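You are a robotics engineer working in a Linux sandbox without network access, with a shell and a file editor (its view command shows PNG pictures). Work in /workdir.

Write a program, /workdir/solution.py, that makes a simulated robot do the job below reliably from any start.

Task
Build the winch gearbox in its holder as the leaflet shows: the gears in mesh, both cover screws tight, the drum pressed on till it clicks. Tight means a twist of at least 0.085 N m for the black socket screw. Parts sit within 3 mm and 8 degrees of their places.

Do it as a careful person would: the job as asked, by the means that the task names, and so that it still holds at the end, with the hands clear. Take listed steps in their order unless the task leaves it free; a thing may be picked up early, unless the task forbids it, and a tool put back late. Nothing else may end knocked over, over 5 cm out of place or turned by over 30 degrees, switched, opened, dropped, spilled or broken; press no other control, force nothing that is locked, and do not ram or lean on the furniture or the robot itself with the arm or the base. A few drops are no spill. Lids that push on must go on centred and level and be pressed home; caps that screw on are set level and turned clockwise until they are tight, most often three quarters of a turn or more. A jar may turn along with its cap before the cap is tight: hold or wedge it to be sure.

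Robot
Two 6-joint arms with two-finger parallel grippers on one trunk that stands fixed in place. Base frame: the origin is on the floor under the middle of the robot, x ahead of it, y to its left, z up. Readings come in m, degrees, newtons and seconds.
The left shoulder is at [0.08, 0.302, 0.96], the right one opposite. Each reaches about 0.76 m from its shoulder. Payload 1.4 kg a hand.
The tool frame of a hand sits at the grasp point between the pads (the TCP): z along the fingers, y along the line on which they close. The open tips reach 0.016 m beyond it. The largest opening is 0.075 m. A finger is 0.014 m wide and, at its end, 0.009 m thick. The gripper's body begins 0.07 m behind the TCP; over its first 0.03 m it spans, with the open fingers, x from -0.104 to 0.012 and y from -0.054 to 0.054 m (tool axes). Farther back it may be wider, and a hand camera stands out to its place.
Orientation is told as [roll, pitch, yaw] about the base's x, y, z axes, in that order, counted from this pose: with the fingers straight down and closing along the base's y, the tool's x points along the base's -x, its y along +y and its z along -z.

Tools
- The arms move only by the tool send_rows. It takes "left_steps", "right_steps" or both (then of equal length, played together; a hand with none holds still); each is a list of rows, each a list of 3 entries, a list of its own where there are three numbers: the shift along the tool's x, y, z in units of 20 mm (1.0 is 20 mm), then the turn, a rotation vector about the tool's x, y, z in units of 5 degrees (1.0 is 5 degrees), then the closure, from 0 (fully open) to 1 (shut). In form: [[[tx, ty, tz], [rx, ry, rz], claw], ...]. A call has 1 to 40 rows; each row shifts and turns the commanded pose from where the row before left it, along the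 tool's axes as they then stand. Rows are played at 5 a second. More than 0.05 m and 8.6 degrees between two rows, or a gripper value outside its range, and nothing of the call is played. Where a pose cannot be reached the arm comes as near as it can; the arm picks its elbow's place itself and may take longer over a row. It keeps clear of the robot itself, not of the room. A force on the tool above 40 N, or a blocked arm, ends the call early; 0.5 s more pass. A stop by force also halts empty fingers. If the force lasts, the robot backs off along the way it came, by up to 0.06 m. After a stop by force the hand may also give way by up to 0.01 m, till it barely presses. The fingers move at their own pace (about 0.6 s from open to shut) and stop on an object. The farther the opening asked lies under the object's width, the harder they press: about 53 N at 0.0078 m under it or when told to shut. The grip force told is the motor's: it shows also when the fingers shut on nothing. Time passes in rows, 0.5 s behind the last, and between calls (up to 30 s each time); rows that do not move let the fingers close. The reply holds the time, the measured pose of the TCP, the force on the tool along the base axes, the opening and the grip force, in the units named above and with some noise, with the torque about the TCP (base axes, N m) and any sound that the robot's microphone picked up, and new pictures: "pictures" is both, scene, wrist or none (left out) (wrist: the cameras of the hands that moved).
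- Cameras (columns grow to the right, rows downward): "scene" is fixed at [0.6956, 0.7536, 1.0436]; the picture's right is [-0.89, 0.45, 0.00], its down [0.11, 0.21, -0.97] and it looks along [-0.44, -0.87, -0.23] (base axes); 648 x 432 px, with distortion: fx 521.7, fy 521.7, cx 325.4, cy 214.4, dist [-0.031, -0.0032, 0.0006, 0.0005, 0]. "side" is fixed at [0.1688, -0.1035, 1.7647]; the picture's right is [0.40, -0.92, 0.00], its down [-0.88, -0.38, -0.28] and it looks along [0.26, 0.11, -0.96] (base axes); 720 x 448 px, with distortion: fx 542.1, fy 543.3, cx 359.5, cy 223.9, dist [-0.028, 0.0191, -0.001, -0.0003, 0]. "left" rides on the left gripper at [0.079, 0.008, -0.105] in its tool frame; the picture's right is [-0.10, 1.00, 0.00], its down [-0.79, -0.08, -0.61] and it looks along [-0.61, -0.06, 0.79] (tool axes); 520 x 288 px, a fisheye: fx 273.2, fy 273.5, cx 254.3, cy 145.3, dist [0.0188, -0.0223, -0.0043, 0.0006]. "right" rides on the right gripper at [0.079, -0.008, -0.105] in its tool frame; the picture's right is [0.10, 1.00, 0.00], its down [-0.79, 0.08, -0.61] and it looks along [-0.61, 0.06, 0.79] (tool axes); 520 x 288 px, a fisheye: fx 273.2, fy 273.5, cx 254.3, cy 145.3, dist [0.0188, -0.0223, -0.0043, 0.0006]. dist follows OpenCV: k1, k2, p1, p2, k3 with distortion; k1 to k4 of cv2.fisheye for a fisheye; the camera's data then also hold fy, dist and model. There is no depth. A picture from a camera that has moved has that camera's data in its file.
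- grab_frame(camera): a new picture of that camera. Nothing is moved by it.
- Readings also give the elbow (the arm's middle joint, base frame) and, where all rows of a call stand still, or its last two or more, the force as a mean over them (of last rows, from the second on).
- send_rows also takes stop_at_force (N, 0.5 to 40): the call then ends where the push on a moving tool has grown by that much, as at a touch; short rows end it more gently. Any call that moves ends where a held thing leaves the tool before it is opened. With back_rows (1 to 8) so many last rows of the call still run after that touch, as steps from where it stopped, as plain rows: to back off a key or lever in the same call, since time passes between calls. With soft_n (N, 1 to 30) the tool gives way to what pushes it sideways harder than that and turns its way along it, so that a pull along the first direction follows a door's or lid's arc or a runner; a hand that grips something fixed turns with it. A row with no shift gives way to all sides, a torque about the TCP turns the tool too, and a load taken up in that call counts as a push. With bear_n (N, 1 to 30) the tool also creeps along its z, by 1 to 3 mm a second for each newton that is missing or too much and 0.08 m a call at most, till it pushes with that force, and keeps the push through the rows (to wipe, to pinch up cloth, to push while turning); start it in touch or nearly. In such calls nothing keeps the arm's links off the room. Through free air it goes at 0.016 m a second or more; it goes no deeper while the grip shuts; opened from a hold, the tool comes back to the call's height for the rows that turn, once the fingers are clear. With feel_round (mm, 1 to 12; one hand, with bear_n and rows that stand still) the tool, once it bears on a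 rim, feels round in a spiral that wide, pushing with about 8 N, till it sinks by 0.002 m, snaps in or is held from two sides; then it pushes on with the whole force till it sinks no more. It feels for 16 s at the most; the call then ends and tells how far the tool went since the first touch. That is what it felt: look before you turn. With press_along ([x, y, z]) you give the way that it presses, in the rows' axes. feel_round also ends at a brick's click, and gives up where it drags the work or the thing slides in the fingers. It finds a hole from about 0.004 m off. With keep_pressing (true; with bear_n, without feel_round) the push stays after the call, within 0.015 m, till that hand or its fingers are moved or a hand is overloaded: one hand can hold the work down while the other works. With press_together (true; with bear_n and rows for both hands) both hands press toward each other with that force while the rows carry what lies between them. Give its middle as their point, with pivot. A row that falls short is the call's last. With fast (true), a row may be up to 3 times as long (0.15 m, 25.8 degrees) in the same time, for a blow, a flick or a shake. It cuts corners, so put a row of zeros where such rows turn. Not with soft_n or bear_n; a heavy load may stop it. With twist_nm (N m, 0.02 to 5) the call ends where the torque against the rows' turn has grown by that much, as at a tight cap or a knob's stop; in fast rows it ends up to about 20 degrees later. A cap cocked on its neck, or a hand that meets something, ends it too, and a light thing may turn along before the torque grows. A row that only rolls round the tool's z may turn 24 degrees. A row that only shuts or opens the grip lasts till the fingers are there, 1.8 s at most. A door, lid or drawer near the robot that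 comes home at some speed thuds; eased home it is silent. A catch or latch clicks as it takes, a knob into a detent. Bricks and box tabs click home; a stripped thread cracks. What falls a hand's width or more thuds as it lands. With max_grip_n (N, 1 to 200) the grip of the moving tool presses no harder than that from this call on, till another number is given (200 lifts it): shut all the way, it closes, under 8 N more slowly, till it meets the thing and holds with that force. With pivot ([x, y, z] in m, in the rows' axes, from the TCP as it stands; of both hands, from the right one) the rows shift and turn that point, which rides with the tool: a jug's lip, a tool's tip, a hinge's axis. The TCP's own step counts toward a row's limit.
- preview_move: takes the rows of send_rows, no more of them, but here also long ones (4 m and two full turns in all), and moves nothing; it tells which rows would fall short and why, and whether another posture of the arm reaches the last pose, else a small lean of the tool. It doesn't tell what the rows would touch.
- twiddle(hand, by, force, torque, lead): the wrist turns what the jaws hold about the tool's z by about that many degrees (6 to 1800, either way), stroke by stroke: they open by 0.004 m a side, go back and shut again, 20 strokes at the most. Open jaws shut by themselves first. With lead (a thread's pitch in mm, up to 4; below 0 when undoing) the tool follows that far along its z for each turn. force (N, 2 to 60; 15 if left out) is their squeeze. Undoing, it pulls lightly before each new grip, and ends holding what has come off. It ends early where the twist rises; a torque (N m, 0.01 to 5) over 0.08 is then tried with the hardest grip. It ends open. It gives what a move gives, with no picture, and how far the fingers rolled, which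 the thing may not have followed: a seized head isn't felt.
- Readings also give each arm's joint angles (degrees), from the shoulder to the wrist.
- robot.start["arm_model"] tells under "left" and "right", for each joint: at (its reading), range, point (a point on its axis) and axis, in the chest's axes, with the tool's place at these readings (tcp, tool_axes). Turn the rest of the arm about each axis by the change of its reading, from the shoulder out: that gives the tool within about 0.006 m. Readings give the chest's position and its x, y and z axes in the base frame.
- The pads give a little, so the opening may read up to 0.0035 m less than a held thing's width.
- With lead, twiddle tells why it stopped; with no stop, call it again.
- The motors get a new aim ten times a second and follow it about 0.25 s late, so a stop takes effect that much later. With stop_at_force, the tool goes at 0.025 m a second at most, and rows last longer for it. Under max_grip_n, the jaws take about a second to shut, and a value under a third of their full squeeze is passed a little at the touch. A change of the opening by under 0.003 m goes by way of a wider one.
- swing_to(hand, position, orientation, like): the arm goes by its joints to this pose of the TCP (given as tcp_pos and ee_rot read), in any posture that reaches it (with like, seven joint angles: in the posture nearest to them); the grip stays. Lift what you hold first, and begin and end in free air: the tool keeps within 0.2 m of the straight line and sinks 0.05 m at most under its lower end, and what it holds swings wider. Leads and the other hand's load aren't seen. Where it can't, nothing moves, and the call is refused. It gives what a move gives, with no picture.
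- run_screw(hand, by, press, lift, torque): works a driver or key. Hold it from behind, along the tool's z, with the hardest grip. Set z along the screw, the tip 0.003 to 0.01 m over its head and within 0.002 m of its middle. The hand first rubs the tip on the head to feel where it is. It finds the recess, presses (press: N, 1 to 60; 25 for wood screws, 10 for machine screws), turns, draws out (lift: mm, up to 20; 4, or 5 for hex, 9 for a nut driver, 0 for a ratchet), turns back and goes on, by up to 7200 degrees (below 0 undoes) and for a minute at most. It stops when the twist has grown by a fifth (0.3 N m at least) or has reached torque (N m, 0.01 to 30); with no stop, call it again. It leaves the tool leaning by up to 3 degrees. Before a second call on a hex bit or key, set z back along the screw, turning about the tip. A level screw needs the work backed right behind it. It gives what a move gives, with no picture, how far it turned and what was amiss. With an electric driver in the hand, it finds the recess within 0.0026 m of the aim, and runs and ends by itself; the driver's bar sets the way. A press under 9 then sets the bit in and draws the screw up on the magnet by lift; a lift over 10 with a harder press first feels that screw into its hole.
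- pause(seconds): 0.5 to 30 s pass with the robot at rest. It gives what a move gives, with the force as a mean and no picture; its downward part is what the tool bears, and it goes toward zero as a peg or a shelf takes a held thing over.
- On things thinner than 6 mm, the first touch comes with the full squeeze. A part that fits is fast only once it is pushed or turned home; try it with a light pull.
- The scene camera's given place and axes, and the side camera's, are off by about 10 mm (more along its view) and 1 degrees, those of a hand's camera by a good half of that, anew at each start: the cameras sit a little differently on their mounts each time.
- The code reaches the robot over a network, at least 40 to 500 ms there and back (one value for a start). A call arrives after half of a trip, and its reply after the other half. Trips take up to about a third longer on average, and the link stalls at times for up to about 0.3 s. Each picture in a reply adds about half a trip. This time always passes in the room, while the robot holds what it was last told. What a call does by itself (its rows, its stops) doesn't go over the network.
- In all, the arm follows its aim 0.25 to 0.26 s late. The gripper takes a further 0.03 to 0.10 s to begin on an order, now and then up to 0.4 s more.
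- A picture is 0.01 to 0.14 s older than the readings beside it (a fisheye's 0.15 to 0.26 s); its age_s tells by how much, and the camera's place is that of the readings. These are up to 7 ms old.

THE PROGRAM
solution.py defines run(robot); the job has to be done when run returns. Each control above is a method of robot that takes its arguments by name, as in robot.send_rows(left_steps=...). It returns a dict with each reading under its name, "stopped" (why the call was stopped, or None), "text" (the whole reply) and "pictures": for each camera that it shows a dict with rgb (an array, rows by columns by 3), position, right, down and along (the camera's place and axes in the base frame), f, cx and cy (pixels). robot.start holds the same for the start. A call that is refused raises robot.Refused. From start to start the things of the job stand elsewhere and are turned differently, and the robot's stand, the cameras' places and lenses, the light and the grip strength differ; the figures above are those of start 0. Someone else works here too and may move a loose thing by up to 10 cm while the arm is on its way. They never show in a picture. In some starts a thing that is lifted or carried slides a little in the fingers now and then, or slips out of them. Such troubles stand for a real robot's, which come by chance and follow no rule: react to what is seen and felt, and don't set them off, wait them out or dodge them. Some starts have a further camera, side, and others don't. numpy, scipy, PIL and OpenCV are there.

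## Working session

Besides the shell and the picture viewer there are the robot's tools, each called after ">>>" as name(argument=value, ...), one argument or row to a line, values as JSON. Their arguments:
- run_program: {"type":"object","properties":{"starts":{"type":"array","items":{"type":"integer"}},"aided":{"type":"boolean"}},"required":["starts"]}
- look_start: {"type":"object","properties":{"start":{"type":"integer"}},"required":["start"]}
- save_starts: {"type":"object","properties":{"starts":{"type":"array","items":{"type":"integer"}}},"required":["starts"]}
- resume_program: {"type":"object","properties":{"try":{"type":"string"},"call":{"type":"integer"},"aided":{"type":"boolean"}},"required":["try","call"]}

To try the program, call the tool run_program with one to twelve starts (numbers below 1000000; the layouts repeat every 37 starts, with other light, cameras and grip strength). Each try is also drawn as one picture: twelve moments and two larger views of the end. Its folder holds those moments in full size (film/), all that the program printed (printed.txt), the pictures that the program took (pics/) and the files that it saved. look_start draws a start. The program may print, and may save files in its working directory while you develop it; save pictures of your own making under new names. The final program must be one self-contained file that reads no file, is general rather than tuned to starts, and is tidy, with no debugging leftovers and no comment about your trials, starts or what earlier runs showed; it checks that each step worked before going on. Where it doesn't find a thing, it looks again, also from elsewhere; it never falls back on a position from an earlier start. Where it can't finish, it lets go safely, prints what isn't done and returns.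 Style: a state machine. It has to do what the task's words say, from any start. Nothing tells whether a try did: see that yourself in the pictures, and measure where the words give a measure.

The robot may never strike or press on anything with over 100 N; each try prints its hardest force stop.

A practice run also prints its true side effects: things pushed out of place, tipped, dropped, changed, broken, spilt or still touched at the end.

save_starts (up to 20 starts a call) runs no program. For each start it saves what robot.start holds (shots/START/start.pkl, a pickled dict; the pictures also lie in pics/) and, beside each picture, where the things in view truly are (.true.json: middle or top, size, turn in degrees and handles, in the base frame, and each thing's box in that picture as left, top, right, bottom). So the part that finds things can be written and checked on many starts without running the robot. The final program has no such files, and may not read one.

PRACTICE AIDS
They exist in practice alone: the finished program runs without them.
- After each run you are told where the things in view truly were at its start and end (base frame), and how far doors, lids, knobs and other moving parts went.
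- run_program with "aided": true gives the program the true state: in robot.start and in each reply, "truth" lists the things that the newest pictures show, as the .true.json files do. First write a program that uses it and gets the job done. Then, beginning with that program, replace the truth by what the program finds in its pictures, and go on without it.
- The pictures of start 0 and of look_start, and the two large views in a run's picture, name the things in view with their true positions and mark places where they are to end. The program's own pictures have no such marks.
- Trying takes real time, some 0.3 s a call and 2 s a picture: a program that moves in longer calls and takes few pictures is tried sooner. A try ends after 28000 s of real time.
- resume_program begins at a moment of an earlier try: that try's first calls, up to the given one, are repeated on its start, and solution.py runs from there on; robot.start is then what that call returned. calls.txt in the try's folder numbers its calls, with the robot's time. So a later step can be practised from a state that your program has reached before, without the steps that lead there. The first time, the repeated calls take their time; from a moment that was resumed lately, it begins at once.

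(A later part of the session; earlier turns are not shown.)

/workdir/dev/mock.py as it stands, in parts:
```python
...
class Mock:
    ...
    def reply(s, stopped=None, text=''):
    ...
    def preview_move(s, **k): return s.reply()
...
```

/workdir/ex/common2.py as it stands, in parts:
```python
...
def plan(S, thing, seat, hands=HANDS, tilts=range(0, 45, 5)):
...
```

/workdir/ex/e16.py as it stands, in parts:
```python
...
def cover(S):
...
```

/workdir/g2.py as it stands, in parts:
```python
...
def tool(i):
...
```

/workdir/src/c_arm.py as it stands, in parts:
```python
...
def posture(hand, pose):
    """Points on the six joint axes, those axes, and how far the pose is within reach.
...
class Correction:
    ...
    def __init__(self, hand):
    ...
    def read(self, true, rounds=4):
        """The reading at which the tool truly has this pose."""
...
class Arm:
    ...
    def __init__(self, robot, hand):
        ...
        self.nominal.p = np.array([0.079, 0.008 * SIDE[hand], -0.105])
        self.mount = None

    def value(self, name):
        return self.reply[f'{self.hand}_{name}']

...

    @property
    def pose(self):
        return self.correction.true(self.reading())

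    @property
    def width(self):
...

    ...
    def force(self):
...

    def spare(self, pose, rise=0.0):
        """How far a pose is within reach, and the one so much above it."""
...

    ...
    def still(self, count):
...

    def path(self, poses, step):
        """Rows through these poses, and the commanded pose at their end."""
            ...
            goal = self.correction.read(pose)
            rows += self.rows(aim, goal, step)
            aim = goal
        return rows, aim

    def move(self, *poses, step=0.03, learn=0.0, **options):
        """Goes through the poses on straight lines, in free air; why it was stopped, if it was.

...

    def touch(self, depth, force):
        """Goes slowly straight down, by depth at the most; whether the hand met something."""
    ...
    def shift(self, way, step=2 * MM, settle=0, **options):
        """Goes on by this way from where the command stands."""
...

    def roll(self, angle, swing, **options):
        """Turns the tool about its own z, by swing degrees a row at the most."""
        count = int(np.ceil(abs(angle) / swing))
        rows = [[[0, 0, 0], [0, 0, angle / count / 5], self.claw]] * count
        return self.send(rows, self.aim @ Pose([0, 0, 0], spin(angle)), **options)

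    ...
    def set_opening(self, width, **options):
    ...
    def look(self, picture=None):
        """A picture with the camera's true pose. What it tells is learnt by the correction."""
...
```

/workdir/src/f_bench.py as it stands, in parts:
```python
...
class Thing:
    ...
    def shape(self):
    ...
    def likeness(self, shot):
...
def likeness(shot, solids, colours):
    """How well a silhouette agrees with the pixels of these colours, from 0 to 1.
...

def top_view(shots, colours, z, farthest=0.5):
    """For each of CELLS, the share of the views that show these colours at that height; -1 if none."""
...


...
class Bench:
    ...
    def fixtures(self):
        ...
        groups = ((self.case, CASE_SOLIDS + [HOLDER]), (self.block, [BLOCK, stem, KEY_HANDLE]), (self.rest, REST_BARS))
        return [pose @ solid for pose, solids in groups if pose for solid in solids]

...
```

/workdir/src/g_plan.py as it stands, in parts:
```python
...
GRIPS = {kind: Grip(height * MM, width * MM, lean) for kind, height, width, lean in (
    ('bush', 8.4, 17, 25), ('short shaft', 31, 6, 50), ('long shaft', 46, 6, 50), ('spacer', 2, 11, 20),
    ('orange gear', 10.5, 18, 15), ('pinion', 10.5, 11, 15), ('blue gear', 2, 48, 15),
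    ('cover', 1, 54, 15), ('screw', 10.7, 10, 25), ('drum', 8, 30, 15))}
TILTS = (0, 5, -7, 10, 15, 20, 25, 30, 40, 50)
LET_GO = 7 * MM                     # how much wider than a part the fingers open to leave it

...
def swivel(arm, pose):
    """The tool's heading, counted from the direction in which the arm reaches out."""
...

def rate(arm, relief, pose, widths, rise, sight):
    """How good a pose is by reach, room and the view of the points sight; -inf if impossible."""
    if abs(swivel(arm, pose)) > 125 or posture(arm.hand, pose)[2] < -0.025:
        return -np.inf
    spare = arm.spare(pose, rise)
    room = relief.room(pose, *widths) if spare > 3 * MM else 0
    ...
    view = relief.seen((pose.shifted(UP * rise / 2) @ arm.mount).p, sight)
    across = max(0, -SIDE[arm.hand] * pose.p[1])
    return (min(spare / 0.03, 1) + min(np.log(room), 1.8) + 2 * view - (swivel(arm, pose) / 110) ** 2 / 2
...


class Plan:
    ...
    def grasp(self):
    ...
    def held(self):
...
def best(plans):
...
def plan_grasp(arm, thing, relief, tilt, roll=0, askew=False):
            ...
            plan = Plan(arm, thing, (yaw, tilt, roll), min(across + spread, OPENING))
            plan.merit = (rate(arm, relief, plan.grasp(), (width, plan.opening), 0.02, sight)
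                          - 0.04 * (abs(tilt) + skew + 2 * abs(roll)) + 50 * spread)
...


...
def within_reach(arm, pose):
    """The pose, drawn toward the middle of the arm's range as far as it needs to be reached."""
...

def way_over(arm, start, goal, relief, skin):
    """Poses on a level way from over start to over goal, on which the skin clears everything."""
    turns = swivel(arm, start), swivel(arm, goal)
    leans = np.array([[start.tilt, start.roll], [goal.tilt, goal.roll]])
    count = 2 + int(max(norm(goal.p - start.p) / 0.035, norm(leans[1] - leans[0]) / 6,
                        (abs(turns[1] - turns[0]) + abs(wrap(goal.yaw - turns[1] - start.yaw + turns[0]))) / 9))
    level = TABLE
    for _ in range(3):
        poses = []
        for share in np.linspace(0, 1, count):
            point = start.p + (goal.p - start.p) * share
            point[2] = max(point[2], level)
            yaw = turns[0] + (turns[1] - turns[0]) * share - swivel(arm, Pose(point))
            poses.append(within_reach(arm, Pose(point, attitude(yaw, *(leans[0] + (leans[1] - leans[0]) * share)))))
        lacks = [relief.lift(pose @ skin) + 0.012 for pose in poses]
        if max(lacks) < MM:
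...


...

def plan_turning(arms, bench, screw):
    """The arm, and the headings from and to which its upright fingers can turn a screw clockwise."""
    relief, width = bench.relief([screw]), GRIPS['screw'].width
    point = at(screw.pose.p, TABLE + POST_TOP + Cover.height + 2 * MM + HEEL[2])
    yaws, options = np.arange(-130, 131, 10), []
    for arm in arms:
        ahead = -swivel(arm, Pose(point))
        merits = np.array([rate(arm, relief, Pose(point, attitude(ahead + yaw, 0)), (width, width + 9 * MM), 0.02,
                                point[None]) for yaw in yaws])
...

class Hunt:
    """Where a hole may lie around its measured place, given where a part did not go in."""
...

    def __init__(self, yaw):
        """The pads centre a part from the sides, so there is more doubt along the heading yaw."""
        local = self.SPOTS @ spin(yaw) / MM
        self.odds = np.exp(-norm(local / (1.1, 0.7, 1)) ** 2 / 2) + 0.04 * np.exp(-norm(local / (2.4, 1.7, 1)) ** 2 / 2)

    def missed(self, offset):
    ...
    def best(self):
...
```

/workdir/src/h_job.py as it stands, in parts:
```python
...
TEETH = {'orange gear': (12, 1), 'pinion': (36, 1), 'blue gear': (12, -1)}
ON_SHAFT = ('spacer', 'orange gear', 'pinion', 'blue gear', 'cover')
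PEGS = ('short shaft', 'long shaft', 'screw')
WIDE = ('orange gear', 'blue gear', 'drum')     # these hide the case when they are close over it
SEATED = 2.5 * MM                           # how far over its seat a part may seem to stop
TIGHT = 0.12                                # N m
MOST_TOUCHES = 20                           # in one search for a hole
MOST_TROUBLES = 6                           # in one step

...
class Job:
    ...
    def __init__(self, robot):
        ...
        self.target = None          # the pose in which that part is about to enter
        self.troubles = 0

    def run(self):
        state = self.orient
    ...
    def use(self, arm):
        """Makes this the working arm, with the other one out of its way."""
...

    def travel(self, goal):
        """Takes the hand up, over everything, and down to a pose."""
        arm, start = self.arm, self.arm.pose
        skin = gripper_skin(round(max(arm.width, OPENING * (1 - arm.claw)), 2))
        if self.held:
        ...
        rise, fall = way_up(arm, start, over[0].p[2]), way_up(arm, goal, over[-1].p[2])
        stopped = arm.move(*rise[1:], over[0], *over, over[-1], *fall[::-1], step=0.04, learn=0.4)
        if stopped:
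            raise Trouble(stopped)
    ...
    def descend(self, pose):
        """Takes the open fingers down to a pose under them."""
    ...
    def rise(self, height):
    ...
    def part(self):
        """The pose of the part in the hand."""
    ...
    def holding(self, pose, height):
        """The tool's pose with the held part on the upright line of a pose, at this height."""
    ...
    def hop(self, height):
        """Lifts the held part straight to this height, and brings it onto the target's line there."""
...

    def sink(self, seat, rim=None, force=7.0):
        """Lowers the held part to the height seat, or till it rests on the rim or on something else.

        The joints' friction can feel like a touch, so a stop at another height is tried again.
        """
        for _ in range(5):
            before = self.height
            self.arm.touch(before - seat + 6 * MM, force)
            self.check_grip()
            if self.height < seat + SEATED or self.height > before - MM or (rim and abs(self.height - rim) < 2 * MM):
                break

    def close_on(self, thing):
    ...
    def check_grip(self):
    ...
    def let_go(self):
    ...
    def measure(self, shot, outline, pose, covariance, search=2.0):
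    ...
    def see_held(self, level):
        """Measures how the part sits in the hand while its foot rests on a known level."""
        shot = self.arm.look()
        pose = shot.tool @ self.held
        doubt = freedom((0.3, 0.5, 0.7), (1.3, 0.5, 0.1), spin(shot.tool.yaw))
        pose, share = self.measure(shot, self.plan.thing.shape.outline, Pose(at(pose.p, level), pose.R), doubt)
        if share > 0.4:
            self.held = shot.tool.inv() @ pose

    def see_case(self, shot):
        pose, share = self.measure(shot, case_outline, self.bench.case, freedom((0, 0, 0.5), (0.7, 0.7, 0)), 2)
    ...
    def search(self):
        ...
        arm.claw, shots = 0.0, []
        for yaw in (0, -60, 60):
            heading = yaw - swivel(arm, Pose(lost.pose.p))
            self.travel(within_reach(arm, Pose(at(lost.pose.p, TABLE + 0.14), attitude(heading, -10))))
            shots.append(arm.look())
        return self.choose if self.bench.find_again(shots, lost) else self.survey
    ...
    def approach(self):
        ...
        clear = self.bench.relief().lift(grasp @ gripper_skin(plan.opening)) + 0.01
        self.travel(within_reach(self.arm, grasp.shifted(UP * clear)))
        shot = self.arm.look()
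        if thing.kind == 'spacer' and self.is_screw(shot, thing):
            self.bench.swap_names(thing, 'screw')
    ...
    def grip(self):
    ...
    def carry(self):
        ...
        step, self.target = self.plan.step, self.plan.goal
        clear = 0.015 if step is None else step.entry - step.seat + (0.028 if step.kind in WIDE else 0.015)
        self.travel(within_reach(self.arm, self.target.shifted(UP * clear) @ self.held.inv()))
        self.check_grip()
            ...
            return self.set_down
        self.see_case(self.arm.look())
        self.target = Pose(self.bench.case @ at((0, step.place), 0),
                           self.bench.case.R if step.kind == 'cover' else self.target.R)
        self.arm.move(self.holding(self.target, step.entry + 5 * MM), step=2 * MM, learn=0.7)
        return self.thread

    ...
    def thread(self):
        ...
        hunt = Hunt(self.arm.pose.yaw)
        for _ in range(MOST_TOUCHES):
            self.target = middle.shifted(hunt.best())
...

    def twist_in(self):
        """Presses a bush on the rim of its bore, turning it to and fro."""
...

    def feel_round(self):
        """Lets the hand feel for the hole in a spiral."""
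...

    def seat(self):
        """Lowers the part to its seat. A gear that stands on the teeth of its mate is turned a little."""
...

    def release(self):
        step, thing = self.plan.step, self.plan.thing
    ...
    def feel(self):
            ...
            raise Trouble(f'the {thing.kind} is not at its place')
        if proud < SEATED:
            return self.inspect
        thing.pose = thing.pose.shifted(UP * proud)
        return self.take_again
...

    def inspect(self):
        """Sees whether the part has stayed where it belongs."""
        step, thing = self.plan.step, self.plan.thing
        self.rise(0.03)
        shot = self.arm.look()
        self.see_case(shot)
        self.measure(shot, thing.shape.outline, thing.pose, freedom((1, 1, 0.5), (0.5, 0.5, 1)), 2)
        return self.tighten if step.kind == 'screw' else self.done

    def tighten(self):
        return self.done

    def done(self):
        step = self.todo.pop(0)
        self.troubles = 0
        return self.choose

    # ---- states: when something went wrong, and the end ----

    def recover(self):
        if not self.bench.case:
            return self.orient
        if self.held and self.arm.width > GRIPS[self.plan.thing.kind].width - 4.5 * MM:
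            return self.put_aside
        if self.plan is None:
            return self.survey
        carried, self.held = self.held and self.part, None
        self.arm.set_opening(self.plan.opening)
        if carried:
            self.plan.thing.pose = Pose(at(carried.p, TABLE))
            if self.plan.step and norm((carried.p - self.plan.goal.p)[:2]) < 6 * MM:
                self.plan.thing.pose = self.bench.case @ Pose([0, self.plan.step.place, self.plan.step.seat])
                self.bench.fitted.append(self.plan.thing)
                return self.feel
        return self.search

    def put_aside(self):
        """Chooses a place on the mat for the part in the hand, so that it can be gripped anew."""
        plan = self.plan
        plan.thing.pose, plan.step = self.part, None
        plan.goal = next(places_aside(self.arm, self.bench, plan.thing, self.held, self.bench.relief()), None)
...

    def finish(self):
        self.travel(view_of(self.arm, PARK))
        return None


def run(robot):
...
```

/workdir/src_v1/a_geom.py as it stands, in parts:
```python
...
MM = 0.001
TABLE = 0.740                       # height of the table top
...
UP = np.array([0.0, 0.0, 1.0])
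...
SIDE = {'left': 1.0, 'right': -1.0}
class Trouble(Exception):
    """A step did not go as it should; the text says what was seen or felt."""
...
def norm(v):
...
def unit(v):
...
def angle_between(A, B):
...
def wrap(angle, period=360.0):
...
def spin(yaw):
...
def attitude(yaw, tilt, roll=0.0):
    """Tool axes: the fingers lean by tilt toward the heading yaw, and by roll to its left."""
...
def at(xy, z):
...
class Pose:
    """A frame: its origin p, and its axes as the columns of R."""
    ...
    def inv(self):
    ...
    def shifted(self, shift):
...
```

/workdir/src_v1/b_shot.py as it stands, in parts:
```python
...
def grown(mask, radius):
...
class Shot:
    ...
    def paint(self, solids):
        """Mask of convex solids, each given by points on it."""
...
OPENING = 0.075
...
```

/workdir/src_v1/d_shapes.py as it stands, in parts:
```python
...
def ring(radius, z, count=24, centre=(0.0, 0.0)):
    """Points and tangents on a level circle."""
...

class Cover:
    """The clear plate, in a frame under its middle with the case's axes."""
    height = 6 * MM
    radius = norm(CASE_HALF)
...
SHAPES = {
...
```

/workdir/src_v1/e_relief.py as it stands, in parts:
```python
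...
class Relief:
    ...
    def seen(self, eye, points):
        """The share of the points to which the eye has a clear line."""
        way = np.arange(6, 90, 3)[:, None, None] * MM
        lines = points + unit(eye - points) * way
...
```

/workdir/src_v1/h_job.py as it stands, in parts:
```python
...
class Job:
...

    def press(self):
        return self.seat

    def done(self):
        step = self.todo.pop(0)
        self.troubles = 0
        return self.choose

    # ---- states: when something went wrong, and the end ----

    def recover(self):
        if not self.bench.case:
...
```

View /workdir/v/t.png

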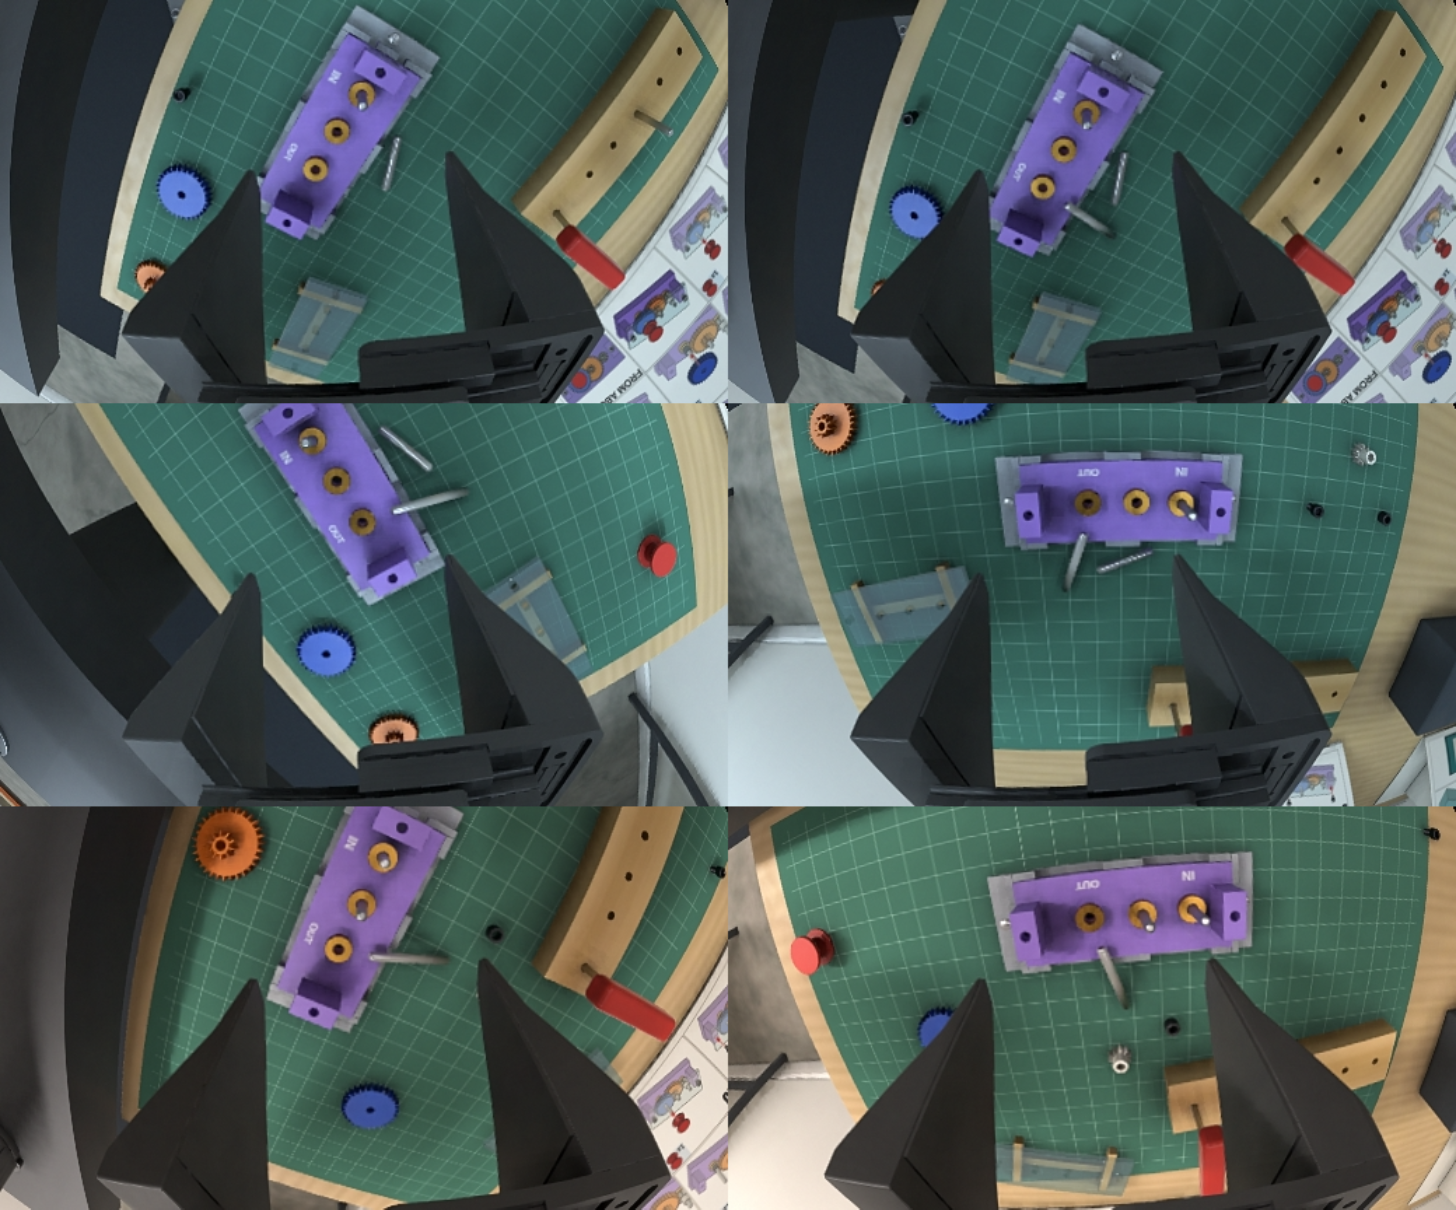

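```bash
cd /workdir && cp -r src src_v2 && python3 - <<'E'
import re
def sub(path, old, new, count=1):
    s=open(path).read(); assert old in s, (path, old[:60]); open(path,'w').write(s.replace(old,new,count))
# ---- arm
A='src/c_arm.py'
sub(A,"""        self.mount = None

""","""        self.mount = None
        self.barred = []            # poses that have proved to be of no use

""")
sub(A,"""    def move(self, *poses,""","""    def can_pass(self, poses):
        \"\"\"Whether the robot says that the arm would get through these poses.\"\"\"
        rows, _ = self.path(poses[::-(1 + len(poses) // 40)][::-1], 1.0, 180)
        return 'fall short' not in self.robot.preview_move(**{f'{self.hand}_steps': rows})['text']

    def move(self, *poses,""")
sub(A,"def path(self, poses, step):","def path(self, poses, step, swing=8.0):")
sub(A,"rows += self.rows(aim, goal, step)\n            aim = goal\n        return rows, aim","rows += self.rows(aim, goal, step, swing)\n            aim = goal\n        return rows, aim")
sub(A,"""    def roll(self, angle, swing, **options):
        \"\"\"Turns the tool about its own z, by swing degrees a row at the most.\"\"\"
        count = int(np.ceil(abs(angle) / swing))
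        rows = [[[0, 0, 0], [0, 0, angle / count / 5], self.claw]] * count
""","""    def roll(self, angle, swing, width=None, **options):
        \"\"\"Turns the tool about its own z, by swing degrees a row; with width, it sets the fingers first.\"\"\"
        if width is not None:
            self.claw = 1 - width / OPENING
        count = int(np.ceil(abs(angle) / swing))
        rows = self.still(2 * (width is not None)) + [[[0, 0, 0], [0, 0, angle / count / 5], self.claw]] * count
""")
sub(A,"""    def spare(self, pose, rise=0.0):""","""    @property
    def clicked(self):
        return 'click' in self.reply['text']

    def spare(self, pose, rise=0.0):""")
# ---- relief, bench
sub('src/e_relief.py',"way = np.arange(6, 90, 3)[:, None, None] * MM","way = np.arange(6, 135, 3)[:, None, None] * MM")
sub('src/d_shapes.py',"""

class Cover:""","""
# The robot's own trunk, in the base frame.
TRUNK = box((0.073, 0.46), TABLE, 0.868, (0.073, 0))


class Cover:""")
sub('src/f_bench.py',"return [pose @ solid for pose, solids in groups if pose for solid in solids]","return [TRUNK] + [pose @ solid for pose, solids in groups if pose for solid in solids]")
sub('src/f_bench.py',"""def top_view(""","""def foot_shift(shot, shaft, rim, screens):
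    \"\"\"How far the foot of a held shaft is off its pose, by what it hides of the bush under it.

    rim is the top of that bush, and screens are solids that may hide some of it too.
    \"\"\"
    flange = grown(shot.paint([rim @ ring(SHAPES['bush'].radius, 0)[0]]), -1) & ~grown(shot.paint(screens), 2)
    steel = np.maximum(shot.rgb[flange] @ [-0.6, 0, 1], 0)
    if len(steel) < 100:
        return np.zeros(3)
    foot = shaft @ np.r_[ring(2 * MM, 0)[0], ring(2.8 * MM, MM)[0], ring(2.8 * MM, 0.02)[0]]
    shifts = np.array([spin(shot.tool.yaw) @ (x, y, 0) for x in range(-24, 25) for y in range(-5, 6)]) * 0.25 * MM
    masks = np.array([shot.paint([foot + shift])[flange] for shift in shifts])
    match = unit(masks - masks.mean(1, keepdims=True)) @ unit(steel - steel.mean())
    return shifts[match.argmax()] * (match.max() > 0.7)


def top_view(""")
# ---- plan
P='src/g_plan.py'
sub(P,"""def rate(arm, relief, pose, widths, rise, sight):
    \"\"\"How good a pose is by reach, room and the view of the points sight; -inf if impossible.\"\"\"
    if abs(swivel(arm, pose)) > 125 or posture(arm.hand, pose)[2] < -0.025:
        return -np.inf
""","""def rate(arm, relief, pose, widths, rise, sight, least_view=0.0):
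    \"\"\"How good a pose is by reach, room and the view of the points sight; -inf if impossible.\"\"\"
    if abs(swivel(arm, pose)) > 125 or posture(arm.hand, pose)[2] < -0.025:
        return -np.inf
    if any(norm(pose.p - other.p) < 0.015 and angle_between(pose.R, other.R) < 20 for other in arm.barred):
        return -np.inf
""")
sub(P,"""    across = max(0, -SIDE""","""    if view < least_view:
        return -np.inf
    across = max(0, -SIDE""")
sub(P,"(width, plan.opening), 0.02, sight)","(width, plan.opening), 0.02, sight, 0.2)")
sub(P,"TILTS = (0, 5, -7, 10, 15, 20, 25, 30, 40, 50)","TILTS = (0, 5, -7, 10, 15, -14, 20, 25, 30, 40, 50)")
sub(P,"""def way_over(arm, start, goal, relief, skin):
    \"\"\"Poses on a level way from over start to over goal, on which the skin clears everything.\"\"\"
    turns = swivel(arm, start), swivel(arm, goal)
    leans = np.array([[start.tilt, start.roll], [goal.tilt, goal.roll]])
    count = 2 + int(max(norm(goal.p - start.p) / 0.035, norm(leans[1] - leans[0]) / 6,
                        (abs(turns[1] - turns[0]) + abs(wrap(goal.yaw - turns[1] - start.yaw + turns[0]))) / 9))
    level = TABLE
    for _ in range(3):
        poses = []
        for share in np.linspace(0, 1, count):
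            point = start.p + (goal.p - start.p) * share
            point[2] = max(point[2], level)
            yaw = turns[0] + (turns[1] - turns[0]) * share - swivel(arm, Pose(point))
            poses.append(within_reach(arm, Pose(point, attitude(yaw, *(leans[0] + (leans[1] - leans[0]) * share)))))
        lacks""","""def between(arm, start, goal):
    \"\"\"Poses on the line from start to goal, between which the wrist turns the way that it can.\"\"\"
    turns = swivel(arm, start), swivel(arm, goal)
    leans = np.array([[start.tilt, start.roll], [goal.tilt, goal.roll]])
    count = 2 + int(max(norm(goal.p - start.p) / 0.035, norm(leans[1] - leans[0]) / 6,
                        (abs(turns[1] - turns[0]) + abs(wrap(goal.yaw - turns[1] - start.yaw + turns[0]))) / 9))
    for share in np.linspace(0, 1, count):
        point = start.p + (goal.p - start.p) * share
        yaw = turns[0] + (turns[1] - turns[0]) * share - swivel(arm, Pose(point))
        yield Pose(point, attitude(yaw, *(leans[0] + (leans[1] - leans[0]) * share)))


def way_over(arm, start, goal, relief, skin):
    \"\"\"Poses on a level way from over start to over goal, on which the skin clears everything.

    Close to the trunk the hand does not turn: it goes straight out from there, and straight in.
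    \"\"\"
    porches = [pose.shifted([max(0, PORCH - pose.p[0]) * (pose.p[2] < TRUNK[:, 2].max()), 0, 0]) for pose in (start, goal)]
    course = [start, *between(arm, *porches), goal]
    level = TABLE
    for _ in range(3):
        poses = [within_reach(arm, Pose(at(pose.p, max(pose.p[2], level)), pose.R)) for pose in course]
        lacks""")
sub(P,"LET_GO = 7 * MM ","PORCH = 0.255                       # from this x on, the hand can turn clear of the trunk\nLET_GO = 7 * MM ")
sub(P,"""    def __init__(self, yaw):
        \"\"\"The pads centre a part from the sides, so there is more doubt along the heading yaw.\"\"\"
        local = self.SPOTS @ spin(yaw) / MM
        self.odds = np.exp(-norm(local / (1.1, 0.7, 1)) ** 2 / 2) + 0.04 * np.exp(-norm(local / (2.4, 1.7, 1)) ** 2 / 2)
""","""    def __init__(self, yaw):
        \"\"\"The pads centre a part from the sides, so there is more doubt along the heading yaw.\"\"\"
        local = self.SPOTS @ spin(yaw) / MM
        self.odds = np.exp(-norm(local / (1.2, 0.7, 1)) ** 2 / 2) + 0.08 * np.exp(-norm(local / (2.8, 1.4, 1)) ** 2 / 2)
""")
# ---- job
J='src/h_job.py'
sub(J,"""PEGS = ('short shaft', 'long shaft', 'screw')
""","""SHAFTS = ('short shaft', 'long shaft')
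""")
sub(J,"""TIGHT = 0.12                                # N m
MOST_TOUCHES = 20                           # in one search for a hole
""","""RUN_DOWN = 1300                             # degrees from a screw's first thread to its seat
TIGHT = 0.14                                # N m, with room for the errors of the reading
MOST_PRESS = 34                             # N on the drum
MOST_TOUCHES = 18                           # in one search for a hole
""")
sub(J,"""        self.troubles = 0

    def run""","""        self.lightly = True         # whether the joints' friction lets the hand feel a light touch
        self.troubles = 0

    def run""")
sub(J,"""    def travel(self, goal):
        \"\"\"Takes the hand up, over everything, and down to a pose.\"\"\"
        arm, start = self.arm, self.arm.pose
""","""    def way_to(self, goal):
        \"\"\"Poses that take the hand up, over everything, and down to a goal.\"\"\"
        arm, start = self.arm, self.arm.pose
""")
sub(J,"""        stopped = arm.move(*rise[1:], over[0], *over, over[-1], *fall[::-1], step=0.04, learn=0.4)
        if stopped:""","""        return rise[1:] + over + fall[::-1]

    def travel(self, goal):
        arm = self.arm
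        stopped = arm.move(*self.way_to(goal), step=0.04, learn=0.4)
        if stopped:""")
sub(J,"""    def sink(self, seat, rim=None, force=7.0):""","""    def sink(self, seat, rim=None):""")
sub(J,"""        The joints' friction can feel like a touch, so a stop at another height is tried again.
        \"\"\"
        for _ in range(5):
            before = self.height
            self.arm.touch(before - seat + 6 * MM, force)
            self.check_grip()
            if self.height < seat + SEATED or self.height > before - MM or (rim and abs(self.height - rim) < 2 * MM):
                break
""","""        The joints' friction can feel like a touch, so a stop at another height is tried more firmly.
        \"\"\"
        for count in range(5):
            before = self.height
            self.arm.touch(before - seat + 6 * MM, 8 if self.lightly and not count else 12)
            self.check_grip()
            stuck = count and self.height > before - MM
            if count and not stuck:
                self.lightly = False
            if stuck or self.height < seat + SEATED or (rim and abs(self.height - rim) < 2 * MM):
                break
""")
sub(J,"""    def see_case(self, shot):""","""    def see_foot(self, shot):
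        \"\"\"Measures the foot of the shaft in the hand against the bush under it.\"\"\"
        step, shaft = self.plan.step, shot.tool @ self.held
        rim = self.bench.case @ Pose([0, step.place, step.entry])
        posts = [post for post in (self.bench.case @ solid for solid in CASE_SOLIDS[1:])
                 if (post.mean(0) - rim.p)[:2] @ (shot.pose.p - rim.p)[:2] > 0]
        self.held = shot.tool.inv() @ shaft.shifted(foot_shift(shot, shaft, rim, posts))

    @property
    def hover(self):
        \"\"\"How far over the rim the camera sees the held part together with where it's to go.\"\"\"
        if self.plan.thing.kind not in SHAFTS:
            return 0.028 if self.plan.thing.kind in WIDE else 0.015
        eye = self.held.inv() @ self.arm.mount.p
        return np.clip(4.7 * MM * eye[2] / norm(eye[:2]), 6 * MM, 11 * MM)

    def see_case(self, shot):""")
sub(J,"""        self.travel(within_reach(self.arm, grasp.shifted(UP * clear)))
        shot = self.arm.look()
""","""        over = within_reach(self.arm, grasp.shifted(UP * clear))
        if grasp.p[0] < PORCH and not self.arm.can_pass(self.way_to(over) + [grasp]):
            self.arm.barred.append(grasp)
            return self.choose
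        self.travel(over)
        shot = self.arm.look()
""")
sub(J,"""        clear = 0.015 if step is None else step.entry - step.seat + (0.028 if step.kind in WIDE else 0.015)
""","""        self.lightly = True
        clear = 0.015 if step is None else step.entry - step.seat + self.hover
""")
sub(J,"""        self.see_case(self.arm.look())
        self.target = Pose(self.bench.case @ at((0, step.place), 0),
                           self.bench.case.R if step.kind == 'cover' else self.target.R)
        self.arm.move(self.holding(self.target, step.entry + 5 * MM), step=2 * MM, learn=0.7)
""","""        shot = self.arm.look()
        self.see_case(shot)
        if step.kind in SHAFTS:
            self.see_foot(shot)
        self.target = Pose(self.bench.case @ at((0, step.place), 0),
                           self.bench.case.R if step.kind == 'cover' else self.target.R)
        self.arm.move(self.holding(self.target, step.entry + 4 * MM), step=2 * MM, learn=0.7)
""")
s=open(J).read()
a=s.index("        for _ in range(MOST_TOUCHES):"); b=s.index("    def twist_in(self):")
s=s[:a]+"""        for count in range(MOST_TOUCHES):
            self.target = middle.shifted(hunt.best())
            self.hop(max(self.height + 4 * MM, step.entry + 6.5 * MM))
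            self.sink(step.seat, step.entry)
            touched = self.part.p
            if step.kind == 'bush' and not self.entered():
                self.twist_in()
            if self.entered():
                return self.press if step.kind == 'drum' else self.seat
            hunt.missed(touched - middle.p)
            if step.kind in SHAFTS and count in (1, 8):
                self.sight_again(middle)
                hunt = Hunt(self.arm.pose.yaw)
        raise Trouble(f'the {step.kind} does not go in')

    def entered(self):
        step = self.plan.step
        return self.height < (step.entry - 4.5 * MM if step.kind in ON_SHAFT else step.seat + 2 * SEATED
                              if step.kind in SHAFTS else step.seat + SEATED)

    def sight_again(self, middle):
        \"\"\"Takes the height of a shaft's foot from the bush that it rests on, and the rest from a picture.\"\"\"
        entry, self.target = self.plan.step.entry, middle
        if self.height > entry - 2 * MM:
            self.held = self.arm.pose.inv() @ Pose(at(self.part.p, TABLE + entry + 0.5 * MM), self.part.R)
        self.hop(entry + self.hover + MM)
        shot = self.arm.look()
        self.see_case(shot)
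        self.see_foot(shot)

"""+s[b:]
a=s.index("    def feel_round(self):"); b=s.index("    def seat(self):")
s=s[:a]+s[b:]
s=s.replace("ON_SHAFT = ('spacer', 'orange gear', 'pinion', 'blue gear', 'cover')","ON_SHAFT = ('spacer', 'orange gear', 'pinion', 'blue gear', 'cover', 'drum')")
s=s.replace("""    def release(self):""","""    def press(self):
        \"\"\"Presses the drum on till it clicks.\"\"\"
        arm, depth = self.arm, 0.0
        while not arm.clicked and arm.force[2] < MOST_PRESS and depth < 0.03:
            depth += 3 * MM
            arm.shift(-UP * 3 * MM, step=MM, settle=2)
        self.clicked = arm.clicked
        self.rise(np.clip(arm.force[2] * 0.4 * MM, MM, 0.015))
        return self.release

    def release(self):""")
a=s.index("    def inspect(self):"); b=s.index("    def done(self):")
s=s[:a]+'''    def inspect(self):
        """Sees whether the part has stayed where it belongs. In doubt, the fingers have to feel it."""
        thing = self.plan.thing
        self.rise(0.03)
        shot = self.arm.look()
        self.see_case(shot)
        share = self.measure(shot, thing.shape.outline, thing.pose, freedom((1, 1, 0.5), (0.5, 0.5, 1)), 2)[1]
        return self.fasten if max(share, thing.likeness(shot)[0]) > 0.3 else self.feel

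    def fasten(self):
        return self.tighten if self.plan.step.kind == 'screw' else self.done

    def tighten(self):
        """Runs the screw down with a light grip on its head, and twists it tight with the full grip."""
        screw, opening = self.plan.thing, GRIPS['screw'].width + LET_GO
        arm, first, last = plan_turning(self.arms, self.bench, screw)
        sweep, middle = min(first - last, 120), (first + last) / 2
        self.use(arm)
        arm.claw = 1 - opening / OPENING
        self.travel(head_grasp(screw, middle).shifted(UP * 0.02))
        self.see_case(arm.look())
        screw.pose = self.bench.case @ Pose([0, self.plan.step.place, self.plan.step.seat])
        self.descend(head_grasp(screw, middle).shifted(UP * 9 * MM))
        self.descend(head_grasp(screw, middle))
        for turned in np.arange(0, 2.2 * RUN_DOWN, sweep):
            arm.roll(wrap(arm.pose.yaw - middle) - sweep / 2, 20, opening)
            arm.move(head_grasp(screw, middle + sweep / 2), learn=0.4)
            if turned < RUN_DOWN:
                arm.roll(sweep, 12, 0, max_grip_n=15)
                self.check_grip()
                continue
            arm.set_opening(0, max_grip_n=200)
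            self.check_grip()
            if 'torque' in (arm.roll(sweep, 2, twist_nm=TIGHT) or ''):
                arm.set_opening(opening)
                return self.check_screw
        raise Trouble('the screw does not get tight')

    def check_screw(self):
        """Sees whether the head of the screw is down on the cover."""
        screw = self.plan.thing
        self.rise(0.025)
        shot = self.arm.look()
        self.see_case(shot)
        screw.pose = self.bench.case @ Pose([0, self.plan.step.place, SCREW_HOME])
        pose, share = self.measure(shot, above(screw.shape, 9 * MM), screw.pose, freedom((1, 1, 0), (0.3, 0.3, 2)))
        if share > 0.4 and pose.p[2] > screw.pose.p[2] + 2 * MM and self.troubles < 2:
            self.troubles += 1
            return self.tighten
        return self.done

'''+s[b:]
s=s.replace("        if proud < SEATED:\n            return self.inspect\n","        if proud < SEATED:\n            return self.fasten\n")
s=s.replace("        step = self.todo.pop(0)\n        self.troubles = 0","        self.todo.pop(0)\n        self.troubles = 0")
s=s.replace("""        if self.plan is None:
            return self.survey
        carried""","""        if self.plan is None:
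            for arm in self.arms:
                arm.barred = []
            return self.survey
        if not self.held:
            self.arm.barred.append(self.plan.grasp())
        carried""")
s=s.replace("""        if self.held and self.arm.width > GRIPS[self.plan.thing.kind].width - 4.5 * MM:
            return self.put_aside
""","""        if self.held and self.arm.width > GRIPS[self.plan.thing.kind].width - 4.5 * MM:
            return self.carry if self.plan.thing.kind in SHAFTS else self.put_aside
""")
s=s.replace("""        for yaw in (0, -60, 60):
            heading = yaw - swivel(arm, Pose(lost.pose.p))
            self.travel(within_reach(arm, Pose(at(lost.pose.p, TABLE + 0.14), attitude(heading, -10))))
""","""        over = np.array([max(lost.pose.p[0], PORCH + 0.015), lost.pose.p[1], TABLE + 0.14])
        for yaw in (0, -60, 60):
            self.travel(within_reach(arm, Pose(over, attitude(yaw - swivel(arm, Pose(over)), -10))))
""")
s=s.replace("""    def finish(self):
        self.travel""","""    def finish(self):
        if self.held:
            self.sink(0)
            self.let_go()
        self.travel""")
s=s.replace("RUN_DOWN = 1300 ","SCREW_HOME = 38 * MM                        # the height of a tight screw's foot\nRUN_DOWN = 1300 ")
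open(J,'w').write(s)
sub(P,"""def plan_turning(arms, bench, screw):""","""def head_grasp(screw, yaw):
    \"\"\"The tool's pose for turning a screw in the cover by its head.\"\"\"
    return Pose(at(screw.pose.p, TABLE + POST_TOP + Cover.height + 2.5 * MM + HEEL[2]), attitude(yaw, 0))


def plan_turning(arms, bench, screw):""")
sub(P,"    point = at(screw.pose.p, TABLE + POST_TOP + Cover.height + 2 * MM + HEEL[2])\n","    point = head_grasp(screw, 0).p\n")
sub(P,"Pose(point, attitude(ahead + yaw, 0))","head_grasp(screw, ahead + yaw)")
E
cat dev/mock.py | head -120; cat dev/harness.py | head -60
```

```text
"""logic dry run: python3 dev/mock.py LAYOUT SEED [exp files]; no vision"""
exec(open('/workdir/dev/truthbench.py').read())
import os, time
os.makedirs('/tmp/mock', exist_ok=True); os.chdir('/tmp/mock')
LAY, rng = int(sys.argv[1]), np.random.default_rng(int(sys.argv[2]))
for f in ['dev/harness.py', 'dev/jobdev.py'] + sys.argv[3:]: exec(compile(open('/workdir/' + f).read(), f, 'exec'))
from scipy.spatial.transform import Rotation
TRUE, _ = full_bench(LAY); ERR = float(os.environ.get('ERR', .7)); SLIP = float(os.environ.get('SLIP', 0))
class Mock:
    class Refused(Exception): pass
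    def __init__(s):
        s.start = pickle.load(open(f'/workdir/shots/{LAY}/start.pkl', 'rb')); s.t = 0
        s.pose = {h: Arm(s, h).reading() for h in HANDS}; s.w = {h: .075 for h in HANDS}; s.held = None; s.fit = []
    def reply(s, stopped=None, text=''):
        o = {'t': s.t, 'stopped': stopped, 'text': text, 'pictures': {h: s.start['pictures'][h] for h in HANDS}}
        for h in HANDS:
            o.update({h + '_tcp_pos': s.pose[h].p.tolist(), h + '_ee_rot': Rotation.from_matrix(s.pose[h].R @ FINGERS_DOWN).as_euler('xyz', degrees=True).tolist(), h + '_gripper_width': s.w[h], h + '_wrist_force': [0, 0, 0], h + '_wrist_torque': [0, 0, 0], h + '_gripper_force': 0})
        return o
    def floor(s, th, p, was):
        l = TRUE.case.inv() @ p
        for st in LEAFLET:
            off = norm(l[:2] - [0, st.place])
            if st.kind == th.kind and off < .006:
                if was > TABLE + st.entry - .001 and off > .001: return TABLE + st.entry
                if st.kind in TEETH and was > TABLE + st.seat + .008 and s.teeth: return TABLE + st.seat + .009
                return TABLE + st.seat
        return TABLE
    def send_rows(s, left_steps=None, right_steps=None, **k):
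        h, rows = ('left', left_steps) if left_steps else ('right', right_steps); assert 0 < len(rows) <= 40; s.t += 1.1; s.teeth = rng.random() < .5
        for t, r, c in rows:
            t, r = np.array(t) * .02, np.array(r) * 5; assert norm(t) <= .0501 and (norm(r) <= 8.6 or (norm(r[:2]) + norm(t) < 1e-6 and norm(r) <= 24)) and 0 <= c <= 1, (t, r, c); s.t += .2
            old = s.pose[h]; new = old @ Pose(t, turn(np.radians(r))); s.pose[h] = new; w = OPENING * (1 - c)
            if s.held and s.held[0] == h:
                _, th, rel = s.held
                if w > s.w[h] + .002 or (norm(t) > .01 and rng.random() < SLIP):
                    p = (old @ rel).p; s.teeth = rng.random() < .2; z = s.floor(th, p, p[2]); th.pose = Pose(at(p, z), spin(th.pose.yaw)); s.held = None
                    if c == 1: s.w[h] = 0; return s.reply('the held thing left the tool')
                else:
                    th.pose = new @ rel; z = s.floor(th, th.pose.p, (old @ rel).p[2])
                    if th.pose.p[2] < z - 1e-5:
                        s.pose[h] = new.shifted(UP * (z - th.pose.p[2])); th.pose = s.pose[h] @ rel
                        if 'stop_at_force' in k: return s.reply('the force on the tool changed by as much as was asked')
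                    continue
            tip = new @ np.array([0, 0, .0125])
            near = [th for th in TRUE.loose if norm((th.middle - tip)[:2]) < .012 and th.pose.p[2] - .002 < tip[2] < th.pose.p[2] + th.shape.height]
            if near and w < s.w[h] - .001 and c == 1:
                th = min(near, key=lambda th: abs(tip[2] - th.pose.p[2] - GRIPS[th.kind].height)); s.w[h] = GRIPS[th.kind].width - .0015
                s.held = h, th, between_pads(th.kind, new.inv() @ th.pose); continue
            s.w[h] = w
            if w < .0095 and 'stop_at_force' in k:
                low = (new @ HEEL)[2]; tops = [th.pose.p[2] + th.shape.height for th in TRUE.loose if norm((th.middle - tip)[:2]) < .012 and (w < .005 or 'shaft' not in th.kind)]
                if tops and low < max(tops): s.pose[h] = new.shifted(UP * (max(tops) - low)); return s.reply('the force on the tool changed by as much as was asked')
        return s.reply()
    def grab_frame(s, camera): return s.reply()
    def preview_move(s, **k): return s.reply()
    def pause(s, seconds): return s.reply()
    def twiddle(s, hand, **k): s.w[hand] = .018; return s.reply(None, 'twist')
Correction.true = lambda s, p: p; Correction.read = lambda s, p, rounds=4: p
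def _look(self, picture=None):
    sh = Shot(self.robot.start['pictures'][self.hand], self.pose @ self.nominal); sh.tool = self.pose; sh.located = True; return sh
Arm.look = _look; zoomed = lambda *a, **k: None
align = lambda shot, outline, pose, cov, search=0: (pose, .7)
def _see(self, shot, thing, doubt):
    c = [t for t in TRUE.loose if t.kind == thing.kind and norm(t.pose.p - thing.pose.p) < .01]
    if not c: raise Trouble('not where it was')
    thing.pose = c[0].pose.shifted(at(rng.normal(0, ERR * MM, 2), 0))
Job.see_thing = _see; Job.is_screw = lambda *a: False
def _loose(self): return [Thing(t.kind, Pose(t.pose.p, t.pose.R)) for t in TRUE.loose if not covers(TRUE.case, CASE_HALF, t.pose.p)]
def orient(self):
    for a in self.arms: a.mount = a.nominal
    self.use(self.arms[0]); self.bench = copy.copy(TRUE); self.bench.fitted = []; return self.survey
def survey(self): self.bench.loose = _loose(self); return self.choose
def _again(self, shots, lost): self.loose = _loose(self); return True
Job.orient = orient; Job.survey = survey; Bench.find_again = _again
t0 = time.time(); run(Mock()); print('sim', round(REC.t), 'calls', REC.n, 'real', round(time.time() - t0), 'left', len(JOB.todo))


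# ---- dev only ----
import pickle, sys, io, time, traceback
np.set_printoptions(precision=4, suppress=True, linewidth=200)
_G = globals()
class Rec:
    def __init__(s, robot):
        s.r = robot; s.log = [('start', {}, robot.start)]; s.Refused = robot.Refused; s.start = robot.start
        s.base = 0; s.f = open('log.pkl', 'wb'); pickle.dump(s.log[0], s.f); s.n = 0; s.t = 0; s.truth = {}
    def __getattr__(s, n):
        def f(**k):
            try:
                o = getattr(s.r, n)(**k)
            finally:
                s.n += 1
            pickle.dump((n, k, o), s.f); s.f.flush(); s.t = o.get('t', s.t)
            if o.get('truth'): s.truth = o['truth']
            if o.get('stopped') and 'changed by' not in o['stopped']: L('   STOP', o['stopped'][:120])
            return o
        return f
_logf = open('log.txt', 'w'); REC = None
def L(*a):
    print(f'{REC.base+REC.n:4d} {REC.t:6.1f}', *[f'{v:.2f}' if isinstance(v, (float, np.floating)) else v for v in a], file=_logf, flush=True)
def mm(v): return np.round(np.asarray(v) * 1e3, 1)
def dm(v): return np.round(np.asarray(v) * ([57.3] * 3 + [1e3] * 3), 1)
class _P(pickle.Pickler):
    def persistent_id(s, o):
        if o is REC: return 'robot'
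        if isinstance(o, type) and _G.get(o.__name__) is o: return 'c:' + o.__name__
        if callable(o) and _G.get(getattr(o, '__name__', '')) is o: return 'c:' + o.__name__
        for k, v in SHAPES.items():
            if o is v: return 's:' + k
    def reducer_override(s, o):
        if not isinstance(o, type) and _G.get(type(o).__name__) is type(o) and not isinstance(o, BaseException):
            return object.__new__, (type(o),), o.__dict__
        return NotImplemented
class _U(pickle.Unpickler):
    def persistent_load(s, k):
        return REC if k == 'robot' else _G[k[2:]] if k[0] == 'c' else SHAPES[k[2:]]
def checkpoint(state, note=''):
    n = REC.base + REC.n
    with open(f'state_{n}.pkl', 'wb') as f: _P(f).dump(state)
    L('== checkpoint', note)
def restore(run, n):
    REC.base = n
    return _U(open(f'/workdir/runs/{run}/state_{n}.pkl', 'rb')).load()
_npic = [0]
def show(s, pts=(), name='', zoom=2, box=None):
    im = np.clip((s.rgb / 255) ** 0.75 * 255, 0, 255)
    x0, y0, x1, y1 = [int(v) for v in (box if box is not None else (0, 0, 520, 288))]
    im = cv2.warpAffine(im, np.array([[zoom, 0, -x0 * zoom], [0, zoom, -y0 * zoom]], float), (int((x1 - x0) * zoom), int((y1 - y0) * zoom)), flags=cv2.INTER_CUBIC)
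    im = np.ascontiguousarray(np.clip(im, 0, 255).astype(np.uint8))
    for P, col in zip(pts, [(255, 255, 0), (255, 0, 255), (0, 255, 255)] * 9):
        for q in (s.project(P).reshape(-1, 2) - [x0, y0]) * zoom: cv2.circle(im, (int(round(q[0])), int(round(q[1]))), 1 if zoom > 2.5 else 0, col, -1)
    cv2.putText(im, f'{REC.base+REC.n} {name}', (2, 12), 0, .45, (255, 255, 255))
    cv2.imwrite(f'my_{REC.base+REC.n:04d}_{_npic[0]}.png', im[..., ::-1]); _npic[0] += 1
def drawn(s, outline, pose): return pose @ outline(pose.inv() @ s.pose.p)[0]
def zoomed(s, items, name='', half=55):
    pts = [drawn(s, o, p) for o, p in items]; c = s.project(pts[0].mean(0))
```

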